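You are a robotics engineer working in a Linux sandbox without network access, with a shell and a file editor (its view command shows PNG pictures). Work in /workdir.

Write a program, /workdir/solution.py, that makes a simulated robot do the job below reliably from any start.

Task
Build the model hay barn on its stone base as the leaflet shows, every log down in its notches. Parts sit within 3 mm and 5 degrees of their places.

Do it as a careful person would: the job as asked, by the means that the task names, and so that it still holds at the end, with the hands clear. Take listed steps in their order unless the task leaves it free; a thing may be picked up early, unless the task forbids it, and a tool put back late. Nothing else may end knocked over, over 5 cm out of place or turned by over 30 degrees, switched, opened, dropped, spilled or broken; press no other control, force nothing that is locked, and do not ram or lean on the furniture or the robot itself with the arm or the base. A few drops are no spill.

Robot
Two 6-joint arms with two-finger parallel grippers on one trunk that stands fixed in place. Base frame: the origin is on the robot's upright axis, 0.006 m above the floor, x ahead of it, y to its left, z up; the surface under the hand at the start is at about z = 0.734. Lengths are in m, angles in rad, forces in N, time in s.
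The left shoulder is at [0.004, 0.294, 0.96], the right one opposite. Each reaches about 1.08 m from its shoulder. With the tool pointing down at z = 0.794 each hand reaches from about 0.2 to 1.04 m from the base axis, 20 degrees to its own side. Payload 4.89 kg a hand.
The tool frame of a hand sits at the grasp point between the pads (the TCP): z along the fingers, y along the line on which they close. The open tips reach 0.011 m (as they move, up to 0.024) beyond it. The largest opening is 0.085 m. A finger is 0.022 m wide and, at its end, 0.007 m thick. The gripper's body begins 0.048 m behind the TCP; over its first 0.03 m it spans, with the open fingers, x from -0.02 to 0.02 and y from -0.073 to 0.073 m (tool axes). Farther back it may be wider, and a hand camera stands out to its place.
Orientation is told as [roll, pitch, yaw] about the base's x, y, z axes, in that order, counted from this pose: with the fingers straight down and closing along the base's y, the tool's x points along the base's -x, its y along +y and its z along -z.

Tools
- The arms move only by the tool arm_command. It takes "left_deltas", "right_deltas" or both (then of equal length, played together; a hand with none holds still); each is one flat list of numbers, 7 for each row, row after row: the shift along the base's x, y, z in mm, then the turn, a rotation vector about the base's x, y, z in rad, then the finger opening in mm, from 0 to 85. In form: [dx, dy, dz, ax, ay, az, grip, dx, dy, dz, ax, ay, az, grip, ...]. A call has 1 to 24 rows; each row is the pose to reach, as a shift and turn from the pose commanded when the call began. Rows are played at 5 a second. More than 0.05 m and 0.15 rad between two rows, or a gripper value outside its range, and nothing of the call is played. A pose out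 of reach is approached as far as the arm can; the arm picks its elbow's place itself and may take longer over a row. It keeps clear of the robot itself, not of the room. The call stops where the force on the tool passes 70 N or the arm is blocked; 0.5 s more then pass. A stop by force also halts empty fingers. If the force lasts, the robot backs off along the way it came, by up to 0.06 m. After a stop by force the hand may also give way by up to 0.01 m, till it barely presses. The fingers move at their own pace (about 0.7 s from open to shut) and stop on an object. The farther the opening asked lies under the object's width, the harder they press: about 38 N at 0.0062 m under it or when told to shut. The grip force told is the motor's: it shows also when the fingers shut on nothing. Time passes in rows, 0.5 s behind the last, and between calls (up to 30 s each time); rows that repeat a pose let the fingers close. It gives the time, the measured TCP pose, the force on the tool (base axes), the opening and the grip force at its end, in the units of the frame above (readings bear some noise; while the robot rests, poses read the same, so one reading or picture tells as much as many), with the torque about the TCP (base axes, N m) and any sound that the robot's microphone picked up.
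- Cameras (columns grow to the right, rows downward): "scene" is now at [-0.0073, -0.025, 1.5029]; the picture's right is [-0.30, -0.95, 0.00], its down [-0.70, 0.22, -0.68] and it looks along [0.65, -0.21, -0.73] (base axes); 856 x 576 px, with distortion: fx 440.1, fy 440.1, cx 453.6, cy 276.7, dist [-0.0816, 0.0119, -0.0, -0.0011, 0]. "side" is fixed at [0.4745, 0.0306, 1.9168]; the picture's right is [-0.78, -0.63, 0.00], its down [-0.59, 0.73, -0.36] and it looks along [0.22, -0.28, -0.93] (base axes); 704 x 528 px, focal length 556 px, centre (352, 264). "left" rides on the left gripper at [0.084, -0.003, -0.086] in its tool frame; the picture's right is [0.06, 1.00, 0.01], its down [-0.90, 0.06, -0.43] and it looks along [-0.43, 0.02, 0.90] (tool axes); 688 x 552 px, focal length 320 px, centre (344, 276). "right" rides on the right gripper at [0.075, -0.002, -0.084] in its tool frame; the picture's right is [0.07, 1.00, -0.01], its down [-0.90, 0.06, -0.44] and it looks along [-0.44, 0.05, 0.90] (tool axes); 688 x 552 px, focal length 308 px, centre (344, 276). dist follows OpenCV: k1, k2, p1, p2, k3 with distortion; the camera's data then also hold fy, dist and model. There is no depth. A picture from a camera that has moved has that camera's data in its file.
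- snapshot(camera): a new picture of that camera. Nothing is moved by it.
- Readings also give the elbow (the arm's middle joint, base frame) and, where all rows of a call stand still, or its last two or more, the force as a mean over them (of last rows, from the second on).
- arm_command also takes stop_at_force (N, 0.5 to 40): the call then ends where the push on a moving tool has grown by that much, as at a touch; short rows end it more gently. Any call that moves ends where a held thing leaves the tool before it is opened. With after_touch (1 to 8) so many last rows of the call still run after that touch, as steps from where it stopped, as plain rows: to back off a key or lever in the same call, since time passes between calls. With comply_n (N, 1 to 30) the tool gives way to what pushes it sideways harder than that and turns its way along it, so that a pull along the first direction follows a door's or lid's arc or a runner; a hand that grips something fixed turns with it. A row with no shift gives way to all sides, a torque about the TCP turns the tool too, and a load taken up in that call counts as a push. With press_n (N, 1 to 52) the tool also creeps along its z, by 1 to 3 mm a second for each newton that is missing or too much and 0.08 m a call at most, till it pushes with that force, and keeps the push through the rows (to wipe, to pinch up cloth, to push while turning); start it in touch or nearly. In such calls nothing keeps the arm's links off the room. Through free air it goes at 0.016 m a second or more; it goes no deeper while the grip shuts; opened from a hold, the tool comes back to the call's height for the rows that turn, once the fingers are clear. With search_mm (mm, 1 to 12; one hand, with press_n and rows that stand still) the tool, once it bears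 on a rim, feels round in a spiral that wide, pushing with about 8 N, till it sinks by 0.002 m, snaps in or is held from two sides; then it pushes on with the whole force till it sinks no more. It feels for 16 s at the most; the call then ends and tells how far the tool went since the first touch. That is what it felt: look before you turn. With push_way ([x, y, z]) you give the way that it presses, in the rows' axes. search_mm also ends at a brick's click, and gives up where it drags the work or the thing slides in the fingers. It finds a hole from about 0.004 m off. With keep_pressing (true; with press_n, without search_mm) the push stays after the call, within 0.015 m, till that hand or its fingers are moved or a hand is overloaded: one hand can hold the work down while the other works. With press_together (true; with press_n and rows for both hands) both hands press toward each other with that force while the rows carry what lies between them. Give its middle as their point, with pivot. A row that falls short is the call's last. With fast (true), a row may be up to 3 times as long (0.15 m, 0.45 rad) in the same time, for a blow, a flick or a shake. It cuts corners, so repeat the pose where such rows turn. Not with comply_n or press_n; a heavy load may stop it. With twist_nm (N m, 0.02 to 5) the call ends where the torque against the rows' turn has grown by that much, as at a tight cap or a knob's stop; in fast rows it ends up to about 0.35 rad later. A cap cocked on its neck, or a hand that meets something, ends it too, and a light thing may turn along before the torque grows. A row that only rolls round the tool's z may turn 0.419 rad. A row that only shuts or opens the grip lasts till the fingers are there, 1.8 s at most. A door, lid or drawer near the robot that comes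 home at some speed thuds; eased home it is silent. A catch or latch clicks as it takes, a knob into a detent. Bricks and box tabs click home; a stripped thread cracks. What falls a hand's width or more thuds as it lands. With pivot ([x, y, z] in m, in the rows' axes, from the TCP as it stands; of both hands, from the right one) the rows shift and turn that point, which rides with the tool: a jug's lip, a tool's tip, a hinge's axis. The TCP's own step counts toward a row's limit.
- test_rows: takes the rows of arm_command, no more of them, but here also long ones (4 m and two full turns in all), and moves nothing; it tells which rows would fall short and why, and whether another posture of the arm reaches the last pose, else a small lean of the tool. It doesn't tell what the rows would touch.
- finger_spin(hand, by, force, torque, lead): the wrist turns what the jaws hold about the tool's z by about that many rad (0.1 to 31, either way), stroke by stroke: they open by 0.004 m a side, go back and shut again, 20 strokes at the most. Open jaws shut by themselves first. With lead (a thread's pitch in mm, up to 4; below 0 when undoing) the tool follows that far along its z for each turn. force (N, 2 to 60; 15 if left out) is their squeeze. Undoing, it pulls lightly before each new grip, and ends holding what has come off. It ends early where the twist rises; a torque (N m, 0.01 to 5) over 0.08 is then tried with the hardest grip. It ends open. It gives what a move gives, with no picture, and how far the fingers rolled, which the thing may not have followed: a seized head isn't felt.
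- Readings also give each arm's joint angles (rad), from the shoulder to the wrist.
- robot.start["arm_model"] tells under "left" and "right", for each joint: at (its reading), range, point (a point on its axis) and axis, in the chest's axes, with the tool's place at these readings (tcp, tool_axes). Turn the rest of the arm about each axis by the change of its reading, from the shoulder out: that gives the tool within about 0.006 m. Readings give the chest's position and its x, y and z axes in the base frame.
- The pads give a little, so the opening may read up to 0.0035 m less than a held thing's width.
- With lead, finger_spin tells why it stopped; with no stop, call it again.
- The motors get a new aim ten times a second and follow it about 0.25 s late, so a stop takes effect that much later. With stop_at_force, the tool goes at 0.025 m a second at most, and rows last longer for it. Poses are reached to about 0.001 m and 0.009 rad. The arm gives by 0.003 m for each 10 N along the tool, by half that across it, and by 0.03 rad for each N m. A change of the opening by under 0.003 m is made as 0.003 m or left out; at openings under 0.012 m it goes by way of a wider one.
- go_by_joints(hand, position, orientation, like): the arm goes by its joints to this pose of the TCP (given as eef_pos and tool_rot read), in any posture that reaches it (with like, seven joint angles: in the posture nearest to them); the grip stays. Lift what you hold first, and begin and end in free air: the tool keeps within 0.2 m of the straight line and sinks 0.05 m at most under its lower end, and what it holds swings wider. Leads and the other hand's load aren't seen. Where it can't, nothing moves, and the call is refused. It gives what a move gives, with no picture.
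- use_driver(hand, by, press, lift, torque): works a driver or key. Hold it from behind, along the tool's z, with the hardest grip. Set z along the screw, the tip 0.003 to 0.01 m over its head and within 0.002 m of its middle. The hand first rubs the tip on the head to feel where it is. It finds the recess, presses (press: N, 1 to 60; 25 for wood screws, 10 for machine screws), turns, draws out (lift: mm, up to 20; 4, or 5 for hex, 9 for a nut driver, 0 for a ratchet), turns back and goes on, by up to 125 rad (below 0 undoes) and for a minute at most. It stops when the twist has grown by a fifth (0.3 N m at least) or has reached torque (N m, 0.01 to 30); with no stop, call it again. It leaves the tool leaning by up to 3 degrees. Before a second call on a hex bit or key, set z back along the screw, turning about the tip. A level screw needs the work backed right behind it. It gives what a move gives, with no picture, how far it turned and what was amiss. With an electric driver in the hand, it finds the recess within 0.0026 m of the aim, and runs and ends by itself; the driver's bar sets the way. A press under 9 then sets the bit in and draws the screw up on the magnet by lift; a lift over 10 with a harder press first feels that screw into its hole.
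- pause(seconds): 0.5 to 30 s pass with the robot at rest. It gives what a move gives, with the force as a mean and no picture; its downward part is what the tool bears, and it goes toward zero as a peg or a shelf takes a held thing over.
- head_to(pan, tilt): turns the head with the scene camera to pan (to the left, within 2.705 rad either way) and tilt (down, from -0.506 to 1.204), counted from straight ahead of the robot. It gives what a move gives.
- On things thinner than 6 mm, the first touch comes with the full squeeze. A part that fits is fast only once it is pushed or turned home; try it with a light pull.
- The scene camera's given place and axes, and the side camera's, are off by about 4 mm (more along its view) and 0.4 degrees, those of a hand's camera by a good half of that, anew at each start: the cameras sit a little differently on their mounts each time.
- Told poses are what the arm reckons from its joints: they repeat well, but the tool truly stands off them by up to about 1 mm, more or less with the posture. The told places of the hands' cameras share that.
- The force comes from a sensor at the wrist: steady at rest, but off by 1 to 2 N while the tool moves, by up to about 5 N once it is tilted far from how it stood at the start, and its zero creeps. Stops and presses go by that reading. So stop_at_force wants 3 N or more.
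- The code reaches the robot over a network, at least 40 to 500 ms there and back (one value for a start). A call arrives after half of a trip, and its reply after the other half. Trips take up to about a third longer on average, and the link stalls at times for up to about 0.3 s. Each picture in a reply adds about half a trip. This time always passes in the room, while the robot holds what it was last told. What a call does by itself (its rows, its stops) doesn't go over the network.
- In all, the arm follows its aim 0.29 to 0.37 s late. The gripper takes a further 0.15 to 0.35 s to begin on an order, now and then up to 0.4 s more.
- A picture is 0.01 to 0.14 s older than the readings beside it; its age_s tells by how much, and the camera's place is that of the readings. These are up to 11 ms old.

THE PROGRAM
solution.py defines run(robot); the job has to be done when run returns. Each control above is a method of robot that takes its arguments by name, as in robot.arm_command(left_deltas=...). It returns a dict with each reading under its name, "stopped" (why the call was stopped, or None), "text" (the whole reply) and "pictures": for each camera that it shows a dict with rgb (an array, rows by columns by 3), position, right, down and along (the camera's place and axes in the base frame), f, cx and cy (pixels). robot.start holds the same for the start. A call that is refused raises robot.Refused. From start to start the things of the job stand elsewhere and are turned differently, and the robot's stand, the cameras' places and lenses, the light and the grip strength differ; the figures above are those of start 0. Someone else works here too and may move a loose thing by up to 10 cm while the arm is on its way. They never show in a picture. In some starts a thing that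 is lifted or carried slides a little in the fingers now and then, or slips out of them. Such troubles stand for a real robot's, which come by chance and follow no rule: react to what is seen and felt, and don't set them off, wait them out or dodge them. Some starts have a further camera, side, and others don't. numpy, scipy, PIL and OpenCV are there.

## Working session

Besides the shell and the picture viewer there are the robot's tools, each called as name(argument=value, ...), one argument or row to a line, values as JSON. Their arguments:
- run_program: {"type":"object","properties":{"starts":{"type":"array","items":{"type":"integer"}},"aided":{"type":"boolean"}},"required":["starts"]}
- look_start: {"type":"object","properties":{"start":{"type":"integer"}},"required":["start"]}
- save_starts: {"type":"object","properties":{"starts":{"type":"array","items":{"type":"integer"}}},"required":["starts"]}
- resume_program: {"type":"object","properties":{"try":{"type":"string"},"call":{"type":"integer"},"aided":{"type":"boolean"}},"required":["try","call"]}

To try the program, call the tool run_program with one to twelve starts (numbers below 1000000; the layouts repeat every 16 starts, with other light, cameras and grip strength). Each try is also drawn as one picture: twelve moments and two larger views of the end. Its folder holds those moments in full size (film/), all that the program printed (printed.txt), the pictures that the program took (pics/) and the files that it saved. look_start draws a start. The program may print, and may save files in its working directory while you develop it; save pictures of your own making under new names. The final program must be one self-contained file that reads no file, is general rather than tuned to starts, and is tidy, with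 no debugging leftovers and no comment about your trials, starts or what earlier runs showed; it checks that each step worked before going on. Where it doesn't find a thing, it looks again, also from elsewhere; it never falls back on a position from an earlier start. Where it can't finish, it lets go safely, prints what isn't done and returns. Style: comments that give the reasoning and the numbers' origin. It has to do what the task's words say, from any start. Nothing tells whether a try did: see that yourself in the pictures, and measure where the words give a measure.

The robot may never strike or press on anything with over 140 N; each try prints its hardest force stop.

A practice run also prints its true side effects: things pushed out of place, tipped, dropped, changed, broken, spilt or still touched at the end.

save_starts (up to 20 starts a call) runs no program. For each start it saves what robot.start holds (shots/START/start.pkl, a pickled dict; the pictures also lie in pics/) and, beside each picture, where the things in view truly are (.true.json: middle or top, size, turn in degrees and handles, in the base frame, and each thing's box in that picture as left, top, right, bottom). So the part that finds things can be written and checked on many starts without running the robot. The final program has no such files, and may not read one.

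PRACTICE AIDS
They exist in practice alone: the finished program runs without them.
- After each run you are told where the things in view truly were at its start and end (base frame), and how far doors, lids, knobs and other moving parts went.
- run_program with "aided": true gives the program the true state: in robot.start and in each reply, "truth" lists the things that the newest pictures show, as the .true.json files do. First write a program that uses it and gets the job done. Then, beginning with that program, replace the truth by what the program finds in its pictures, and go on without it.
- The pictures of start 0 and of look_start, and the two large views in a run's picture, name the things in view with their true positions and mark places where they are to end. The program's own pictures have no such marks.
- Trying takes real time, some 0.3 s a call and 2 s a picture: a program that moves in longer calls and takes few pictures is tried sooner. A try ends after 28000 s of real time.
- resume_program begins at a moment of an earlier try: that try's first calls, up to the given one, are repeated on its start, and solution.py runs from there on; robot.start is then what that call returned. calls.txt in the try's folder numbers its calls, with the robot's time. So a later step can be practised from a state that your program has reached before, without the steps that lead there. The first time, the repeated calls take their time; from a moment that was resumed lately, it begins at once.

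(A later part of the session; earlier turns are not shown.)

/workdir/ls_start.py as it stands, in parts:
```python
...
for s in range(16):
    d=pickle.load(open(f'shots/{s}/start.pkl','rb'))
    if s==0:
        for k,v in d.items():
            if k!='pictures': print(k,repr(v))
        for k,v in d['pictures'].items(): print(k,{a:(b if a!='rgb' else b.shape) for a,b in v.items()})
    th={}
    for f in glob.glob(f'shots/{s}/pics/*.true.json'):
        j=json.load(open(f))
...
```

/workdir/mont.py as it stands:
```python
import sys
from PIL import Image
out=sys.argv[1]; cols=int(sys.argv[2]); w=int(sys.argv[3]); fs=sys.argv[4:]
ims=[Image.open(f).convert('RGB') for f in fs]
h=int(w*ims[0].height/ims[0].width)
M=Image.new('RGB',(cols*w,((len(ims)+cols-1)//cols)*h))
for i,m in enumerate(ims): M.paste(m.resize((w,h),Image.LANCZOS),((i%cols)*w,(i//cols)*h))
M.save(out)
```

View /workdir/v/m1.png

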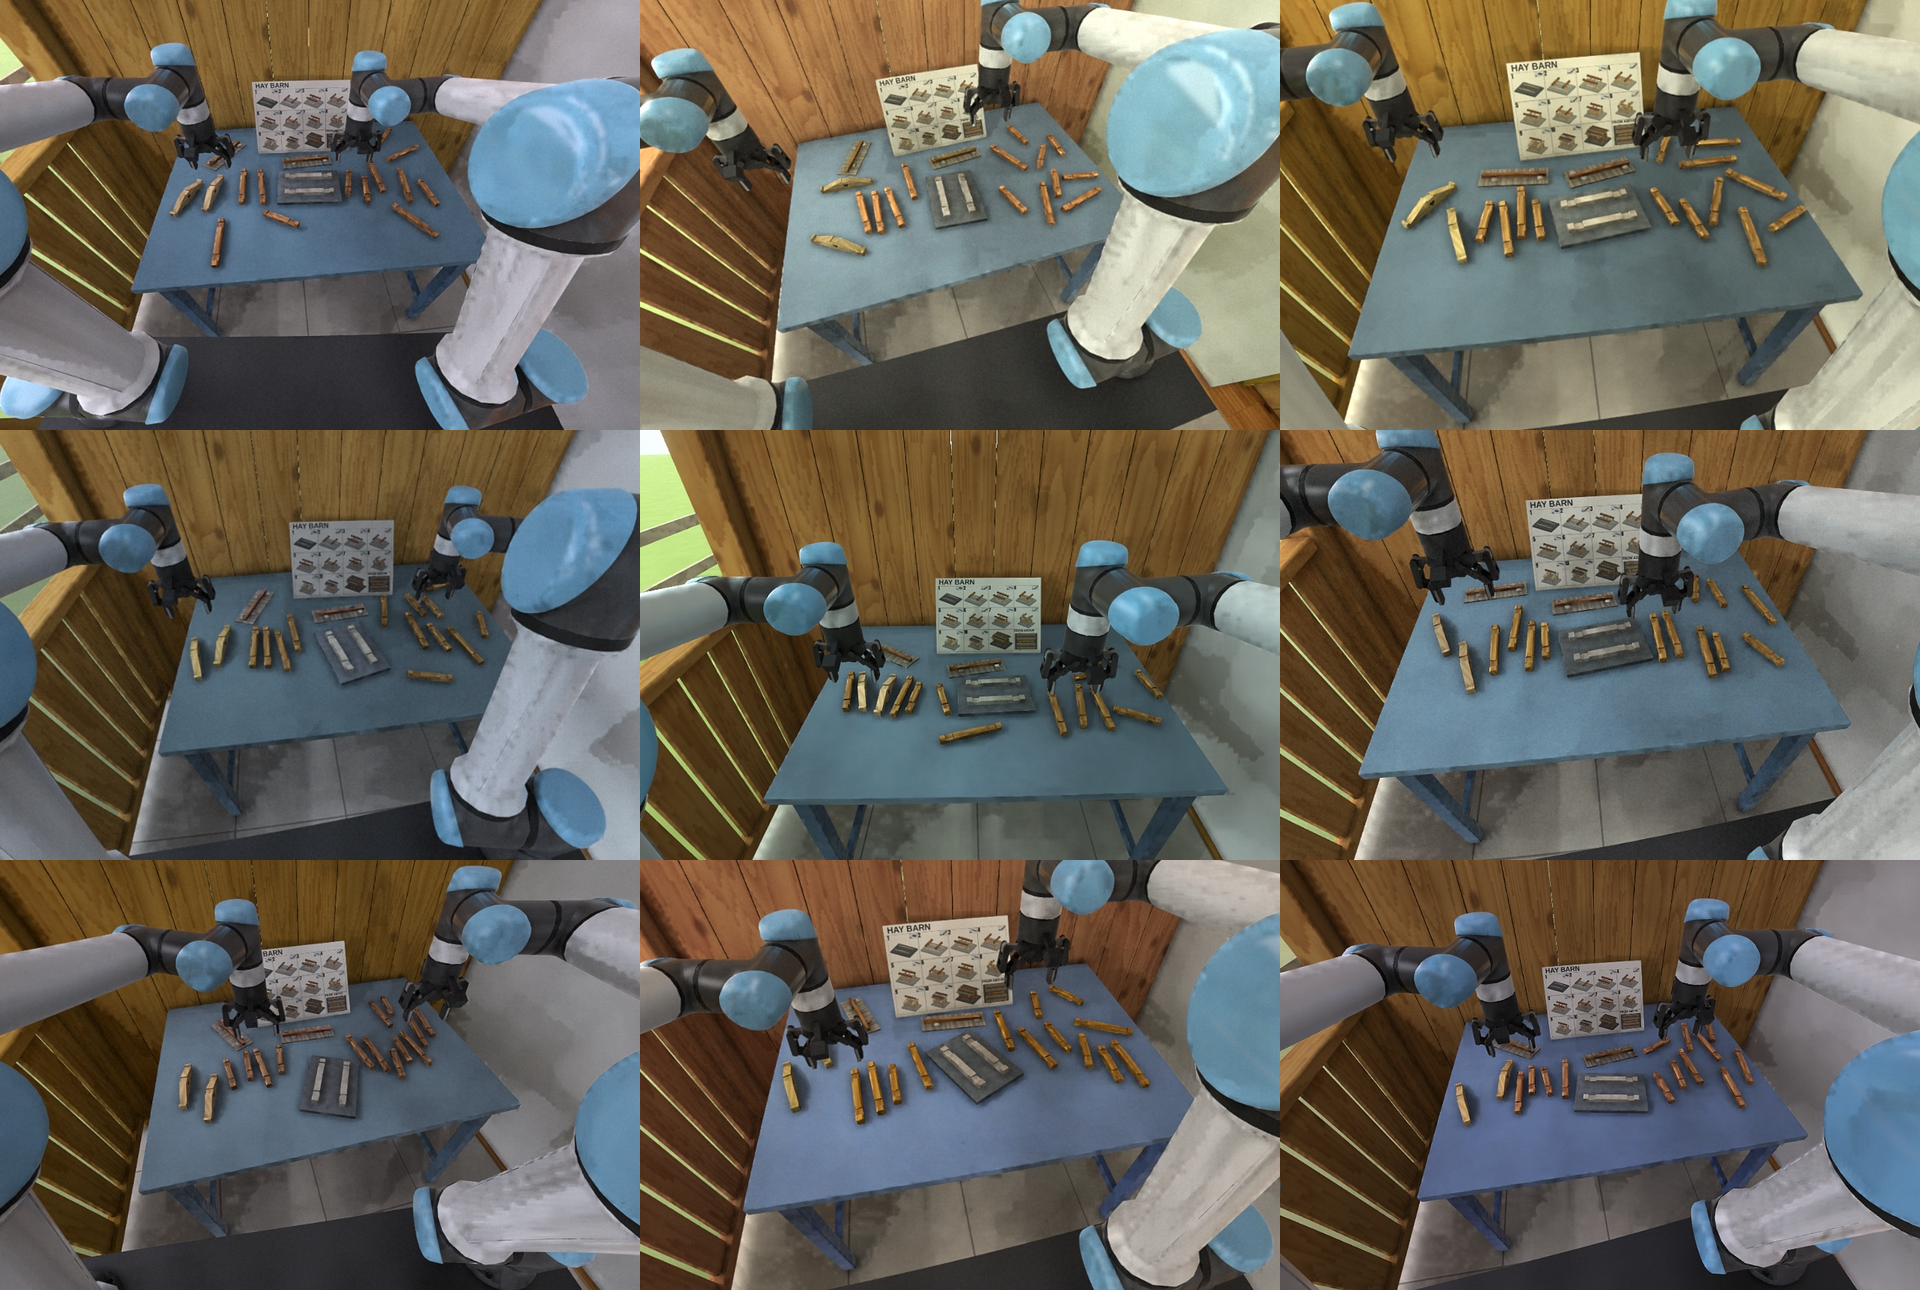

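View /workdir/v/l.png

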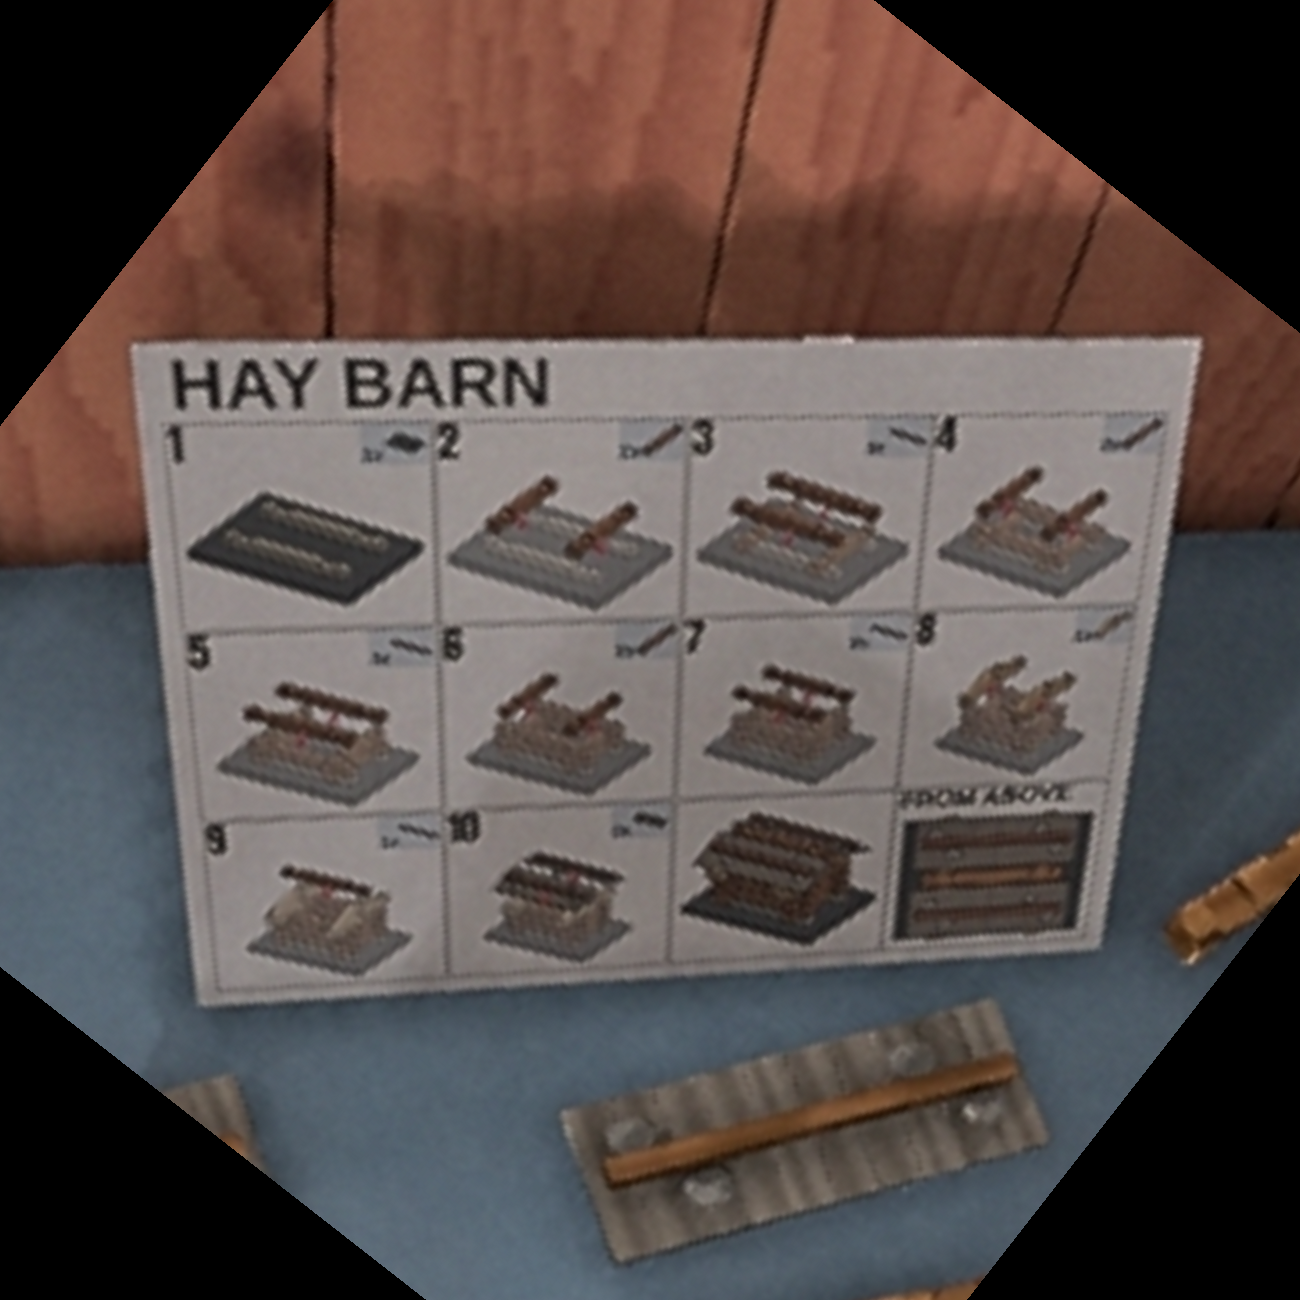

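```bash
cd /workdir; cat > plot_layouts.py <<'E'
import pickle, json, glob, numpy as np, cv2
tiles=[]
for s in range(16):
    th={}
    for f in glob.glob(f'shots/{s}/pics/*.true.json'):
        for t in json.load(open(f))['things']: th[(t['name'],tuple(t['centre']))]=t
    im=np.full((330,500,3),255,np.uint8)
    P=lambda x,y:(int((0.7-y)*310),int((1.25-x)*310))
    for y0 in (.42,-.42): cv2.circle(im,P(.06,y0),int(.925*310),(200,200,200),1)
    far=[]
    for t in th.values():
        a=np.radians(t['yaw']);u=np.array([np.cos(a),np.sin(a)]);v=np.array([-u[1],u[0]]);c=np.array(t['centre'][:2])
        pts=np.array([P(*(c+i*u*t['size'][0]/2+j*v*t['size'][1]/2)) for i,j in((1,1),(1,-1),(-1,-1),(-1,1))])
        cv2.polylines(im,[pts],True,{'barn base':(0,0,0),'gable':(0,160,0),'long log':(0,0,200),'short log':(200,0,0),'roof panel':(150,0,150)}[t['name']],1,cv2.LINE_AA)
        d=[np.hypot(c[0]-.06,c[1]-y0) for y0 in (.42,-.42)]
        if min(d)>.9: far.append((t['name'][:5],round(float(min(d)),3)))
        if t['name']=='barn base': b=(t['centre'],t['yaw'],np.round(d,3))
    d=pickle.load(open(f'shots/{s}/start.pkl','rb'))
    print(s,len(th),b,far,len(d['pictures']),[ (d['pictures'][k]['rgb'].shape[:2],d['pictures'][k]['f'], 'dist' in d['pictures'][k]) for k in ('left','right','scene')])
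    cv2.putText(im,str(s),(5,20),0,.7,(0,0,0),2); cv2.rectangle(im,(0,0),(499,329),(0,0,0)); tiles.append(im)
cv2.imwrite('v/lay.png',np.vstack([np.hstack(tiles[i*4:i*4+4]) for i in range(4)]))
E
python3 plot_layouts.py
```

```text
0 16 ([0.599, -0.148, 0.75], 135.0, array([0.783, 0.604])) [('long ', 0.936), ('roof ', 0.916)] 4 [((552, 688), 320.0, False), ((552, 688), 308.1, False), ((576, 856), 440.1, True)]
1 16 ([0.745, -0.024, 0.754], -88.0, array([0.816, 0.791])) [('short', 1.031), ('short', 0.975), ('roof ', 0.904)] 4 [((552, 688), 309.9, False), ((552, 688), 293.3, False), ((576, 856), 350.5, True)]
2 16 ([0.658, -0.166, 0.754], -2.0, array([0.837, 0.65 ])) [('short', 0.903), ('roof ', 0.96)] 4 [((552, 688), 291.1, False), ((552, 688), 299.3, False), ((576, 856), 370.9, True)]
3 16 ([0.696, -0.103, 0.748], -82.0, array([0.823, 0.711])) [('short', 0.905), ('long ', 0.916)] 4 [((552, 688), 291.7, False), ((552, 688), 294.3, False), ((576, 856), 497.4, True)]
4 16 ([0.699, -0.225, 0.749], 12.0, array([0.908, 0.668])) [('short', 0.993), ('roof ', 1.006)] 4 [((552, 688), 321.8, False), ((552, 688), 319.1, False), ((576, 856), 408.0, True)]
5 16 ([0.848, -0.06, 0.753], -86.0, array([0.923, 0.866])) [('short', 1.011), ('long ', 1.033), ('roof ', 1.033)] 4 [((552, 688), 305.0, False), ((552, 688), 304.7, False), ((576, 856), 443.3, True)]
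6 16 ([0.71, -0.114, 0.749], -85.0, array([0.841, 0.718])) [('roof ', 0.998)] 4 [((552, 688), 294.8, False), ((552, 688), 277.8, False), ((576, 856), 472.5, True)]
7 16 ([0.598, -0.173, 0.766], -18.0, array([0.801, 0.592])) [('short', 0.963), ('long ', 0.907)] 4 [((552, 688), 327.2, False), ((552, 688), 336.9, False), ((576, 856), 376.4, True)]
8 16 ([0.7, -0.203, 0.754], -154.0, array([0.893, 0.676])) [('short', 0.927), ('roof ', 1.005)] 4 [((552, 688), 267.8, False), ((552, 688), 283.0, False), ((576, 856), 466.0, True)]
9 16 ([0.641, -0.212, 0.755], 75.0, array([0.858, 0.617])) [('roof ', 0.979)] 4 [((552, 688), 311.6, False), ((552, 688), 277.2, False), ((576, 856), 383.3, True)]
10 16 ([0.612, 0.061, 0.747], 13.0, array([0.658, 0.732])) [('short', 0.955), ('long ', 0.974)] 4 [((552, 688), 292.0, False), ((552, 688), 317.0, False), ((576, 856), 405.3, True)]
11 16 ([0.654, -0.172, 0.759], -179.0, array([0.839, 0.644])) [('short', 0.93), ('long ', 1.0), ('short', 0.923), ('long ', 0.982), ('roof ', 0.916)] 4 [((552, 688), 306.6, False), ((552, 688), 324.0, False), ((576, 856), 445.4, True)]
12 16 ([0.768, -0.138, 0.749], -105.0, array([0.901, 0.762])) [('long ', 0.965), ('long ', 1.038), ('roof ', 0.989)] 4 [((552, 688), 334.9, False), ((552, 688), 308.8, False), ((576, 856), 360.0, True)]
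13 16 ([0.656, -0.274, 0.763], -5.0, array([0.915, 0.614])) [('short', 0.921), ('roof ', 0.993)] 4 [((552, 688), 326.1, False), ((552, 688), 321.6, False), ((576, 856), 437.2, True)]
14 16 ([0.603, -0.153, 0.755], 3.0, array([0.789, 0.605])) [] 4 [((552, 688), 312.9, False), ((552, 688), 290.2, False), ((576, 856), 389.4, True)]
15 16 ([0.812, -0.164, 0.764], -102.0, array([0.952, 0.794])) [('long ', 0.919), ('long ', 0.923), ('short', 0.966), ('roof ', 1.03)] 4 [((552, 688), 311.7, False), ((552, 688), 280.8, False), ((576, 856), 442.7, True)]
```

View /workdir/v/lay.png

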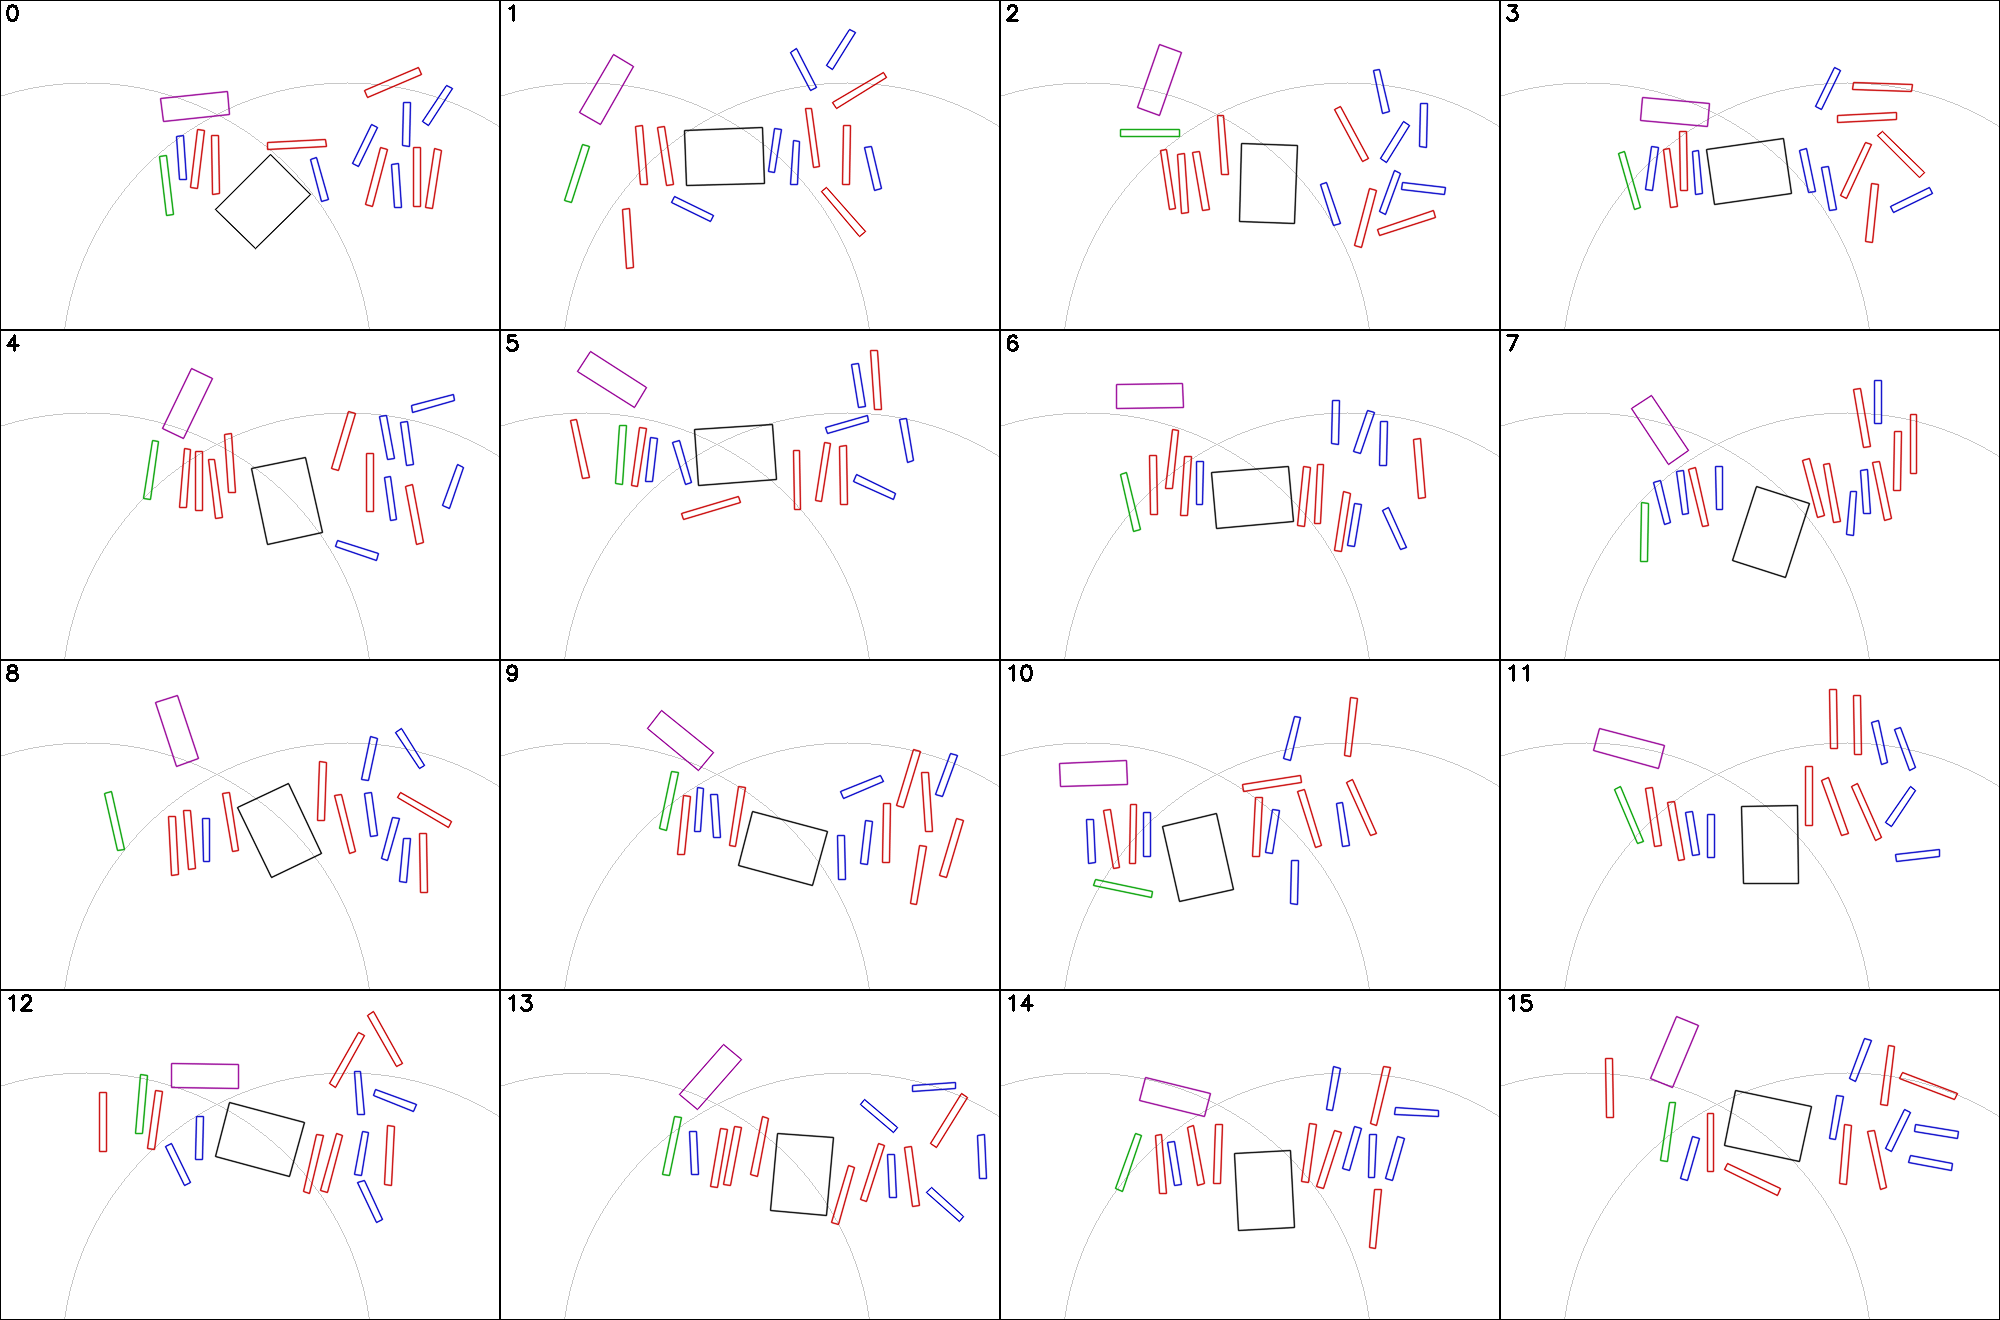

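```bash
cd /workdir; mkdir -p dev; cat > dev/xlib.py <<'E'
import numpy as np, cv2, pickle, time
from scipy.spatial.transform import Rotation as Rot
R0=np.diag([-1.,1,-1])
def rpy(r,p,y): return Rot.from_euler('xyz',[r,p,y]).as_matrix()@R0
class Arm:
    def __init__(s,robot,h):
        s.r=robot;s.h=h;d=robot.start
        s.p=np.array(d[h+'_eef_pos']);s.R=rpy(*d[h+'_tool_rot']);s.g=min(85,d[h+'_grip_width']*1000);s.last=d
    def move(s,p=None,R=None,g=None,step=.045,rstep=.14,**kw):
        p=s.p if p is None else np.array(p,float);R=s.R if R is None else R
        if g is not None:s.g=g
        while True:
            dp=p-s.p;rv=Rot.from_matrix(R@s.R.T).as_rotvec()
            n=max(1,int(np.ceil(max(np.linalg.norm(dp)/step,np.linalg.norm(rv)/rstep))));m=min(n,24)
            rows=[]
            for i in range(1,m+1): rows+=list(dp*i/n*1000)+list(rv*i/n)+[s.g]
            d=s.r.arm_command(**{s.h+'_deltas':[float(x) for x in rows]},**kw);s.last=d
            s.p=s.p+dp*m/n;s.R=Rot.from_rotvec(rv*m/n).as_matrix()@s.R
            e=np.array(d[s.h+'_eef_pos'])-s.p
            if d['stopped'] or np.linalg.norm(e)>.003:
                print('STOP',d['stopped'],e,d['text'][:400]);s.p=np.array(d[s.h+'_eef_pos']);s.R=rpy(*d[s.h+'_tool_rot']);return d
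            if m==n:return d
def snap(robot,cam,name):
    d=robot.snapshot(camera=cam);pickle.dump(d,open(name+'.pkl','wb'));return d
E
cat dev/xlib.py > solution.py; cat >> solution.py <<'E'
def run(robot):
    L=Arm(robot,'left');R=Arm(robot,'right')
    print(robot.start.get('truth'))
    d=R.move([.45,-.6,1.05]);print(d['text']);print(d.keys(),d['pictures'].keys())
    # leaflet
    d=L.move([.80,-.10,1.0],rpy(0,-.75,-.4));print(d['text'])
    d=snap(robot,'left','leaf0');print(d['text'],d.keys())
    L.move([.88,-.12,.93],rpy(0,-.75,-.4));snap(robot,'left','leaf1')
    L.move([.62,.16,.95],rpy(0,0,0))
    # gable from the side
    L.move([.652,.20,.81],rpy(0,-.6,-1.45));snap(robot,'left','gab0')
    L.move([.652,.23,.80],rpy(0,-.8,-1.45));snap(robot,'left','gab1')
    L.move([.652,.162,.83],rpy(0,0,-1.45));snap(robot,'left','gab2')
    L.move([.652,.12,.83],rpy(0,0.44,-1.45));snap(robot,'left','gab3')
    L.move([.69,.162,.83],rpy(0,0.44,.12));snap(robot,'left','gab4')
    L.move([.652,.162,.83],rpy(0,0,.12));snap(robot,'left','gab5')
    L.move([.88,.07,.82],rpy(0,0,.1));snap(robot,'left','roof0')
    L.move([.5,.4,1.0],rpy(0,0,0))
    R.move([.67,-.33,.82],rpy(0,0,.26));snap(robot,'right','log0')
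    R.move([.67,-.33,.79],rpy(0,0,.26+1.57));snap(robot,'right','log1')
    R.move([.66,-.295,.79],rpy(0,0.44,.26+1.57));snap(robot,'right','log2')
    R.move([.783,-.257,.80],rpy(0,0,.05));snap(robot,'right','log3')
    R.move([.815,-.257,.81],rpy(0,.44,.05));snap(robot,'right','log4')
    R.move([.6,-.148,.85],rpy(0,0,.785));snap(robot,'right','base0')
    R.move([.625,-.123,.85],rpy(0,.44,.785));snap(robot,'right','base1')
    R.move([.6,-.148,.85],rpy(0,0,-.785));snap(robot,'right','base2')
    R.move([.8,-.28,1.0],rpy(0,-.75,0))
    R.move([.95,-.28,.92],rpy(0,-.75,0));snap(robot,'right','leaf2')
    R.move([.98,-.30,.86],rpy(0,-.6,0));snap(robot,'right','leaf3')
    R.move([.98,-.17,.87],rpy(0,-.6,0));snap(robot,'right','leaf4')
    R.move([.7,-.4,1.0],rpy(0,0,0))
    d=robot.test_rows(right_deltas=[400,0,-250,0,0,0,85, 280,0,-250,0,0,0,85]);print(d)
    snap(robot,'scene','scene')
E
```

```text
(no output)
```

run_program(
  starts=[0],
  aided=true,
)

```text
start 0: the program ran to its end; ended at 70 s after 47 calls; force stops 0; side effects: none; picture: runs/002_start0/film.png
truly, at the start (base frame, m): barn base middle [0.599, -0.148, 0.75], turned 135.0 degrees; short log middle [0.741, 0.115, 0.745], turned -176.0 degrees; short log middle [0.782, -0.477, 0.745], turned -26.0 degrees; long log middle [0.674, -0.698, 0.745], turned 171.0 degrees; long log middle [0.68, -0.646, 0.745], turned 180.0 degrees; short log middle [0.849, -0.611, 0.745], turned -2.0 degrees; short log middle [0.651, -0.579, 0.745], turned 3.0 degrees; long log middle [0.679, -0.514, 0.745], turned 165.0 degrees; long log middle [0.984, -0.568, 0.745], turned -67.0 degrees; short log middle [0.911, -0.711, 0.745], turned 147.0 degrees; short log middle [0.67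, -0.33, 0.745], turned -165.0 degrees; long log middle [0.737, 0.063, 0.745], turned -7.0 degrees; long log middle [0.719, 0.004, 0.745], turned 1.0 degrees; long log middle [0.783, -0.257, 0.745], turned -87.0 degrees; gable middle [0.652, 0.162, 0.756], turned -173.0 degrees; roof panel middle [0.907, 0.07, 0.744], turned -84.0 degrees
truly, at the end (base frame, m): barn base middle [0.599, -0.148, 0.75], turned 135.0 degrees; short log middle [0.741, 0.115, 0.745], turned -176.0 degrees; short log middle [0.782, -0.477, 0.745], turned -26.0 degrees; long log middle [0.674, -0.698, 0.745], turned 171.0 degrees; long log middle [0.68, -0.646, 0.745], turned 180.0 degrees; short log middle [0.849, -0.611, 0.745], turned -2.0 degrees; short log middle [0.651, -0.579, 0.745], turned 3.0 degrees; long log middle [0.679, -0.514, 0.745], turned 165.0 degrees; long log middle [0.984, -0.568, 0.745], turned -67.0 degrees; short log middle [0.911, -0.711, 0.745], turned 147.0 degrees; short log middle [0.67, -0.33, 0.745], turned -165.0 degrees; long log middle [0.737, 0.063, 0.745], turned -7.0 degrees; long log middle [0.719, 0.004, 0.745], turned 1.0 degrees; long log middle [0.783, -0.257, 0.745], turned -87.0 degrees; gable middle [0.652, 0.162, 0.756], turned -173.0 degrees; roof panel middle [0.907, 0.07, 0.744], turned -84.0 degrees
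nother posture of the arm reaches the last pose)', 'right hand would fall short': 'row 1, 2 (row 1: joint 3 at its end (1 is at the shoulder); short by 0.141 m and 0.0 rad; another posture of the arm reaches the last pose)', 'truth': [{'name': 'barn base', 'centre': [0.599, -0.148, 0.75], 'size': [0.25, 0.18, 0.032], 'yaw': 135.0, 'tilt': 0, 'foot_top_z': [0.734, 0.766]}, {'name': 'short log', 'centre': [0.741, 0.115, 0.745], 'size': [0.14, 0.022, 0.022], 'yaw': -176.0, 'tilt': 0, 'foot_top_z': [0.734, 0.756]}, {'name': 'short log', 'centre': [0.782, -0.477, 0.745], 'size': [0.14, 0.022, 0.022], 'yaw': -26.0, 'tilt': 0, 'foot_top_z': [0.734, 0.756]}, {'name': 'long log', 'centre': [0.674, -0.698, 0.745], 'size': [0.19, 0.022, 0.022], 'yaw': 171.0, 'tilt': 0, 'foot_top_z': [0.734, 0.756]}, {'name': 'long log', 'centre': [0.68, -0.646, 0.745], 'size': [0.19, 0.022, 0.022], 'yaw': 180.0, 'tilt': 0, 'foot_top_z': [0.734, 0.756]}, {'name': 'short log', 'centre': [0.849, -0.611, 0.745], 'size': [0.14, 0.022, 0.022], 'yaw': -2.0, 'tilt': 0, 'foot_top_z': [0.734, 0.756]}, {'name': 'short log', 'centre': [0.651, -0.579, 0.745], 'size': [0.14, 0.022, 0.022], 'yaw': 3.0, 'tilt': 0, 'foot_top_z': [0.734, 0.756]}, {'name': 'long log', 'centre': [0.679, -0.514, 0.745], 'size': [0.19, 0.022, 0.022], 'yaw': 165.0, 'tilt': 0, 'foot_top_z': [0.734, 0.756]}, {'name': 'long log', 'centre': [0.984, -0.568, 0.745], 'size': [0.19, 0.022, 0.022], 'yaw': -67.0, 'tilt': 0, 'foot_top_z': [0.734, 0.756]}, {'name': 'short log', 'centre': [0.911, -0.711, 0.745], 'size': [0.14, 0.022, 0.022], 'yaw': 147.0, 'tilt': 0, 'foot_top_z': [0.734, 0.756]}, {'name': 'short log', 'centre': [0.67, -0.33, 0.745], 'size': [0.14, 0.022, 0.022], 'yaw': -165.0, 'tilt': 0, 'foot_top_z': [0.734, 0.756]}, {'name': 'long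 log', 'centre': [0.737, 0.063, 0.745], 'size': [0.19, 0.022, 0.022], 'yaw': -7.0, 'tilt': 0, 'foot_top_z': [0.734, 0.756]}, {'name': 'long log', 'centre': [0.719, 0.004, 0.745], 'size': [0.19, 0.022, 0.022], 'yaw': 1.0, 'tilt': 0, 'foot_top_z': [0.734, 0.756]}, {'name': 'long log', 'centre': [0.783, -0.257, 0.745], 'size': [0.19, 0.022, 0.022], 'yaw': -87.0, 'tilt': 0, 'foot_top_z': [0.734, 0.756]}, {'name': 'gable', 'centre': [0.652, 0.162, 0.756], 'size': [0.19, 0.022, 0.044], 'yaw': -173.0, 'tilt': 0, 'foot_top_z': [0.734, 0.778]}, {'name': 'roof panel', 'centre': [0.907, 0.07, 0.744], 'size': [0.215, 0.076, 0.02], 'yaw': -84.0, 'tilt': 0, 'foot_top_z': [0.734, 0.754]}], 'pictures': {}}
```

```bash
cd /workdir; ls runs/002_start0 runs/002_start0/*/; cut -c1-300 runs/002_start0/printed.txt | head -90; head -5 runs/002_start0/calls.txt | cut -c1-300
```

```text
runs/002_start0:
base0.pkl
base1.pkl
base2.pkl
calls.txt
film
film.png
gab0.pkl
gab1.pkl
gab2.pkl
gab3.pkl
gab4.pkl
gab5.pkl
leaf0.pkl
leaf1.pkl
leaf2.pkl
leaf3.pkl
leaf4.pkl
log0.pkl
log1.pkl
log2.pkl
log3.pkl
log4.pkl
pics
printed.txt
roof0.pkl
scene.pkl
solution.py

runs/002_start0/film/:
00_0s.png
01_7s.png
02_13s.png
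03_26s.png
04_33s.png
05_40s.png
06_46s.png
07_51s.png
08_57s.png
09_69s.png
10_70s.png
11_70s.png

runs/002_start0/pics/:
000_left.json
000_left.png
000_right.json
000_right.png
000_scene.json
000_scene.png
000_side.json
000_side.png
003_left.json
003_left.png
006_left.json
006_left.png
010_left.json
010_left.png
012_left.json
012_left.png
014_left.json
014_left.png
017_left.json
017_left.png
019_left.json
019_left.png
022_left.json
022_left.png
024_left.json
024_left.png
028_right.json
028_right.png
031_right.json
031_right.png
033_right.json
033_right.png
036_right.json
036_right.png
038_right.json
038_right.png
041_right.json
041_right.png
043_right.json
043_right.png
046_right.json
046_right.png
049_right.json
049_right.png
052_right.json
052_right.png
054_right.json
054_right.png
058_scene.json
058_scene.png
[{'name': 'barn base', 'centre': [0.599, -0.148, 0.75], 'size': [0.25, 0.18, 0.032], 'yaw': 135.0, 'tilt': 0, 'foot_top_z': [0.734, 0.766]}, {'name': 'short log', 'centre': [0.741, 0.115, 0.745], 'size': [0.14, 0.022, 0.022], 'yaw': -176.0, 'tilt': 0, 'foot_top_z': [0.734, 0.756]}, {'name': 'short l
clock: 2.1
left_eef_pos: [0.5579, 0.0525, 1.0417]
left_tool_rot: [0.0, 0.0, 0.0]
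left_contact_force: [0.0, -0.4, 0.2]
left_moment: [0.04, -0.02, -0.01]
left_grip_width: 0.0853
left_grasp_force: 0.0
left_joint angles: [0.417, 0.29, 0.0, 1.497, 1.785, 1.569, 0.417]
left_elbow: [0.168, 0.365, 1.3672]
right_eef_pos: [0.4501, -0.5997, 1.0504]
right_tool_rot: [0.002, -0.003, 0.0]
right_contact_force: [0.6, -0.1, 0.2]
right_moment: [0.02, 0.1, -0.01]
right_grip_width: 0.0853
right_grasp_force: 0.0
right_joint angles: [-0.75, -0.176, 0.0, 1.969, 1.792, 1.567, -0.75]
right_elbow: [0.0099, -0.364, 1.378]
right joints allow a turn about the tool's z of: [3.665, -2.269]
chest position: [0.0001, -0.0, 0.9601]
chest axes: [[1.0, -0.0001, 0.0], [0.0001, 1.0, 0.0], [0.0, 0.0, 1.0]]
head pan, tilt: [-0.307, 0.822]
dict_keys(['stopped', 'text', 'clock', 'left_eef_pos', 'left_tool_rot', 'left_contact_force', 'left_moment', 'left_grip_width', 'left_grasp_force', 'left_joint angles', 'left_elbow', 'right_eef_pos', 'right_tool_rot', 'right_contact_force', 'right_moment', 'right_grip_width', 'right_grasp_force', 'r
clock: 4.5
left_eef_pos: [0.8003, -0.0996, 1.0008]
left_tool_rot: [0.003, -0.747, -0.403]
left_contact_force: [-0.2, 2.6, 0.4]
left_moment: [-0.26, -0.01, -0.25]
left_grip_width: 0.0853
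left_grasp_force: 0.2
left_joint angles: [0.478, 0.777, 0.0, 1.196, 2.717, 1.625, 0.056]
left_elbow: [0.321, 0.2771, 1.2631]
right_eef_pos: [0.4502, -0.5998, 1.0504]
right_tool_rot: [0.0, 0.0, 0.0]
right_contact_force: [0.4, -0.1, 0.2]
right_moment: [0.0, 0.05, -0.01]
right_grip_width: 0.0853
right_grasp_force: 0.1
right_joint angles: [-0.749, -0.176, 0.0, 1.969, 1.792, 1.571, -0.749]
right_elbow: [0.0099, -0.364, 1.378]
left joints allow a turn about the tool's z of: [2.967, -2.967]
chest position: [0.0002, -0.0, 0.9601]
chest axes: [[1.0, -0.0001, -0.0001], [0.0001, 1.0, 0.0], [0.0001, 0.0, 1.0]]
head pan, tilt: [-0.307, 0.822]
taken dict_keys(['stopped', 'text', 'taken', 'truth', 'pictures'])
{'stopped': None, 'text': 'right hand would fall short: row 1, 2 (row 1: joint 3 at its end (1 is at the shoulder); short by 0.141 m and 0.0 rad; another posture of the arm reaches the last pose)', 'right hand would fall short': 'row 1, 2 (row 1: joint 3 at its end (1 is at the shoulder); short by 0
1 2.1 s arm_command
2 4.5 s arm_command
3 4.8 s snapshot
4 6.5 s arm_command
5 6.8 s snapshot
```

View /workdir/runs/002_start0/film.png

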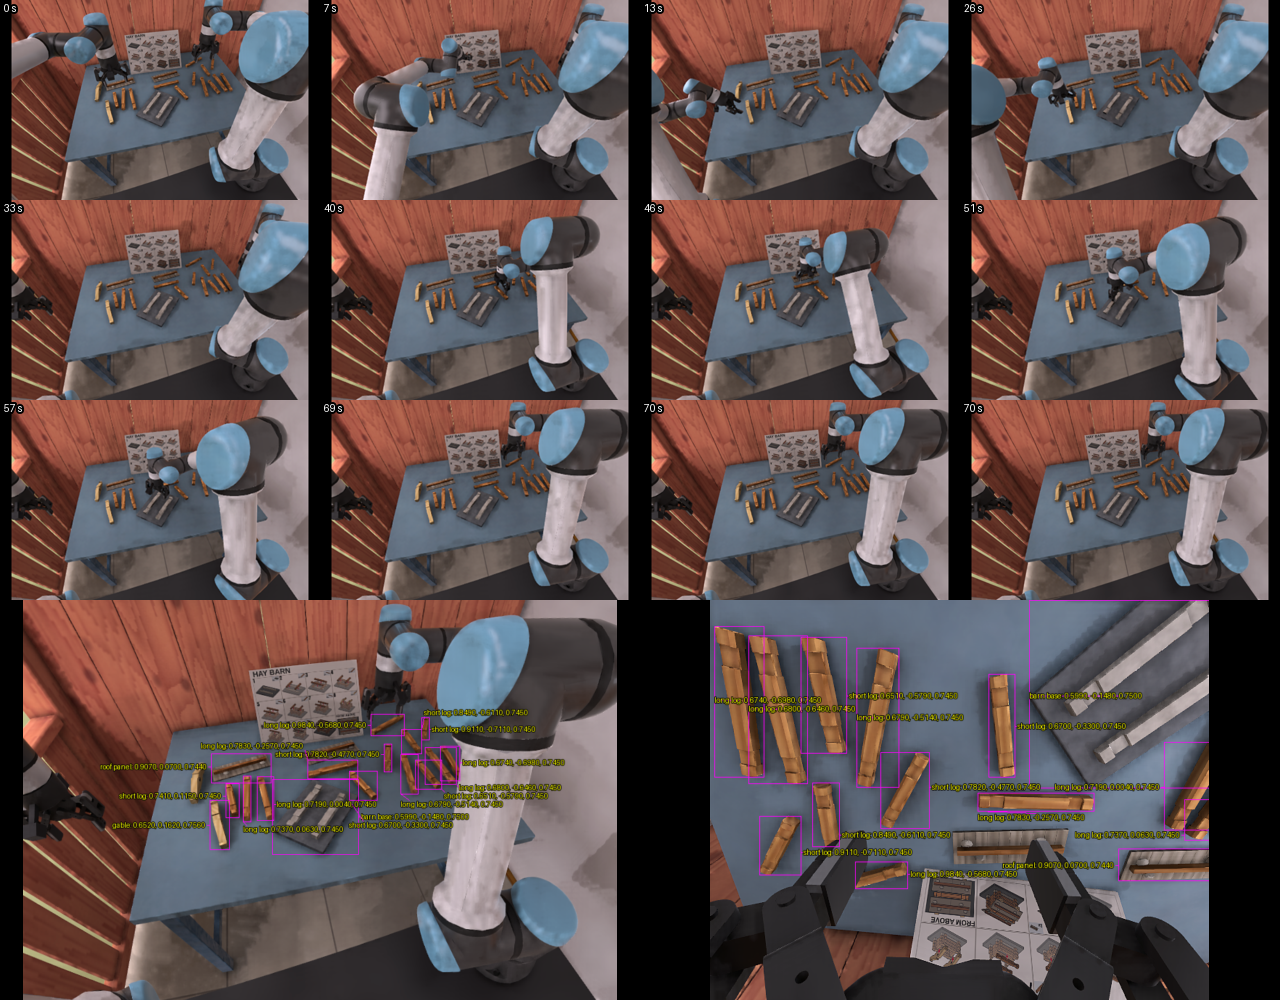

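```bash
cd /workdir; P=runs/002_start0/pics; python3 -c "
from PIL import Image
for n in ['006_left','049_right','052_right','054_right']: Image.open('$P/'+n+'.png').rotate(180).save('v/r'+n+'.png')"; python3 mont.py v/a.png 2 1000 v/r006_left.png v/r049_right.png v/r052_right.png v/r054_right.png; python3 mont.py v/b.png 2 900 $P/0{10,12,14,17,19,24}_left.png;  python3 mont.py v/c.png 2 900 $P/0{28,31,33,38,41,43}_right.png
```

```text
(no output)
```

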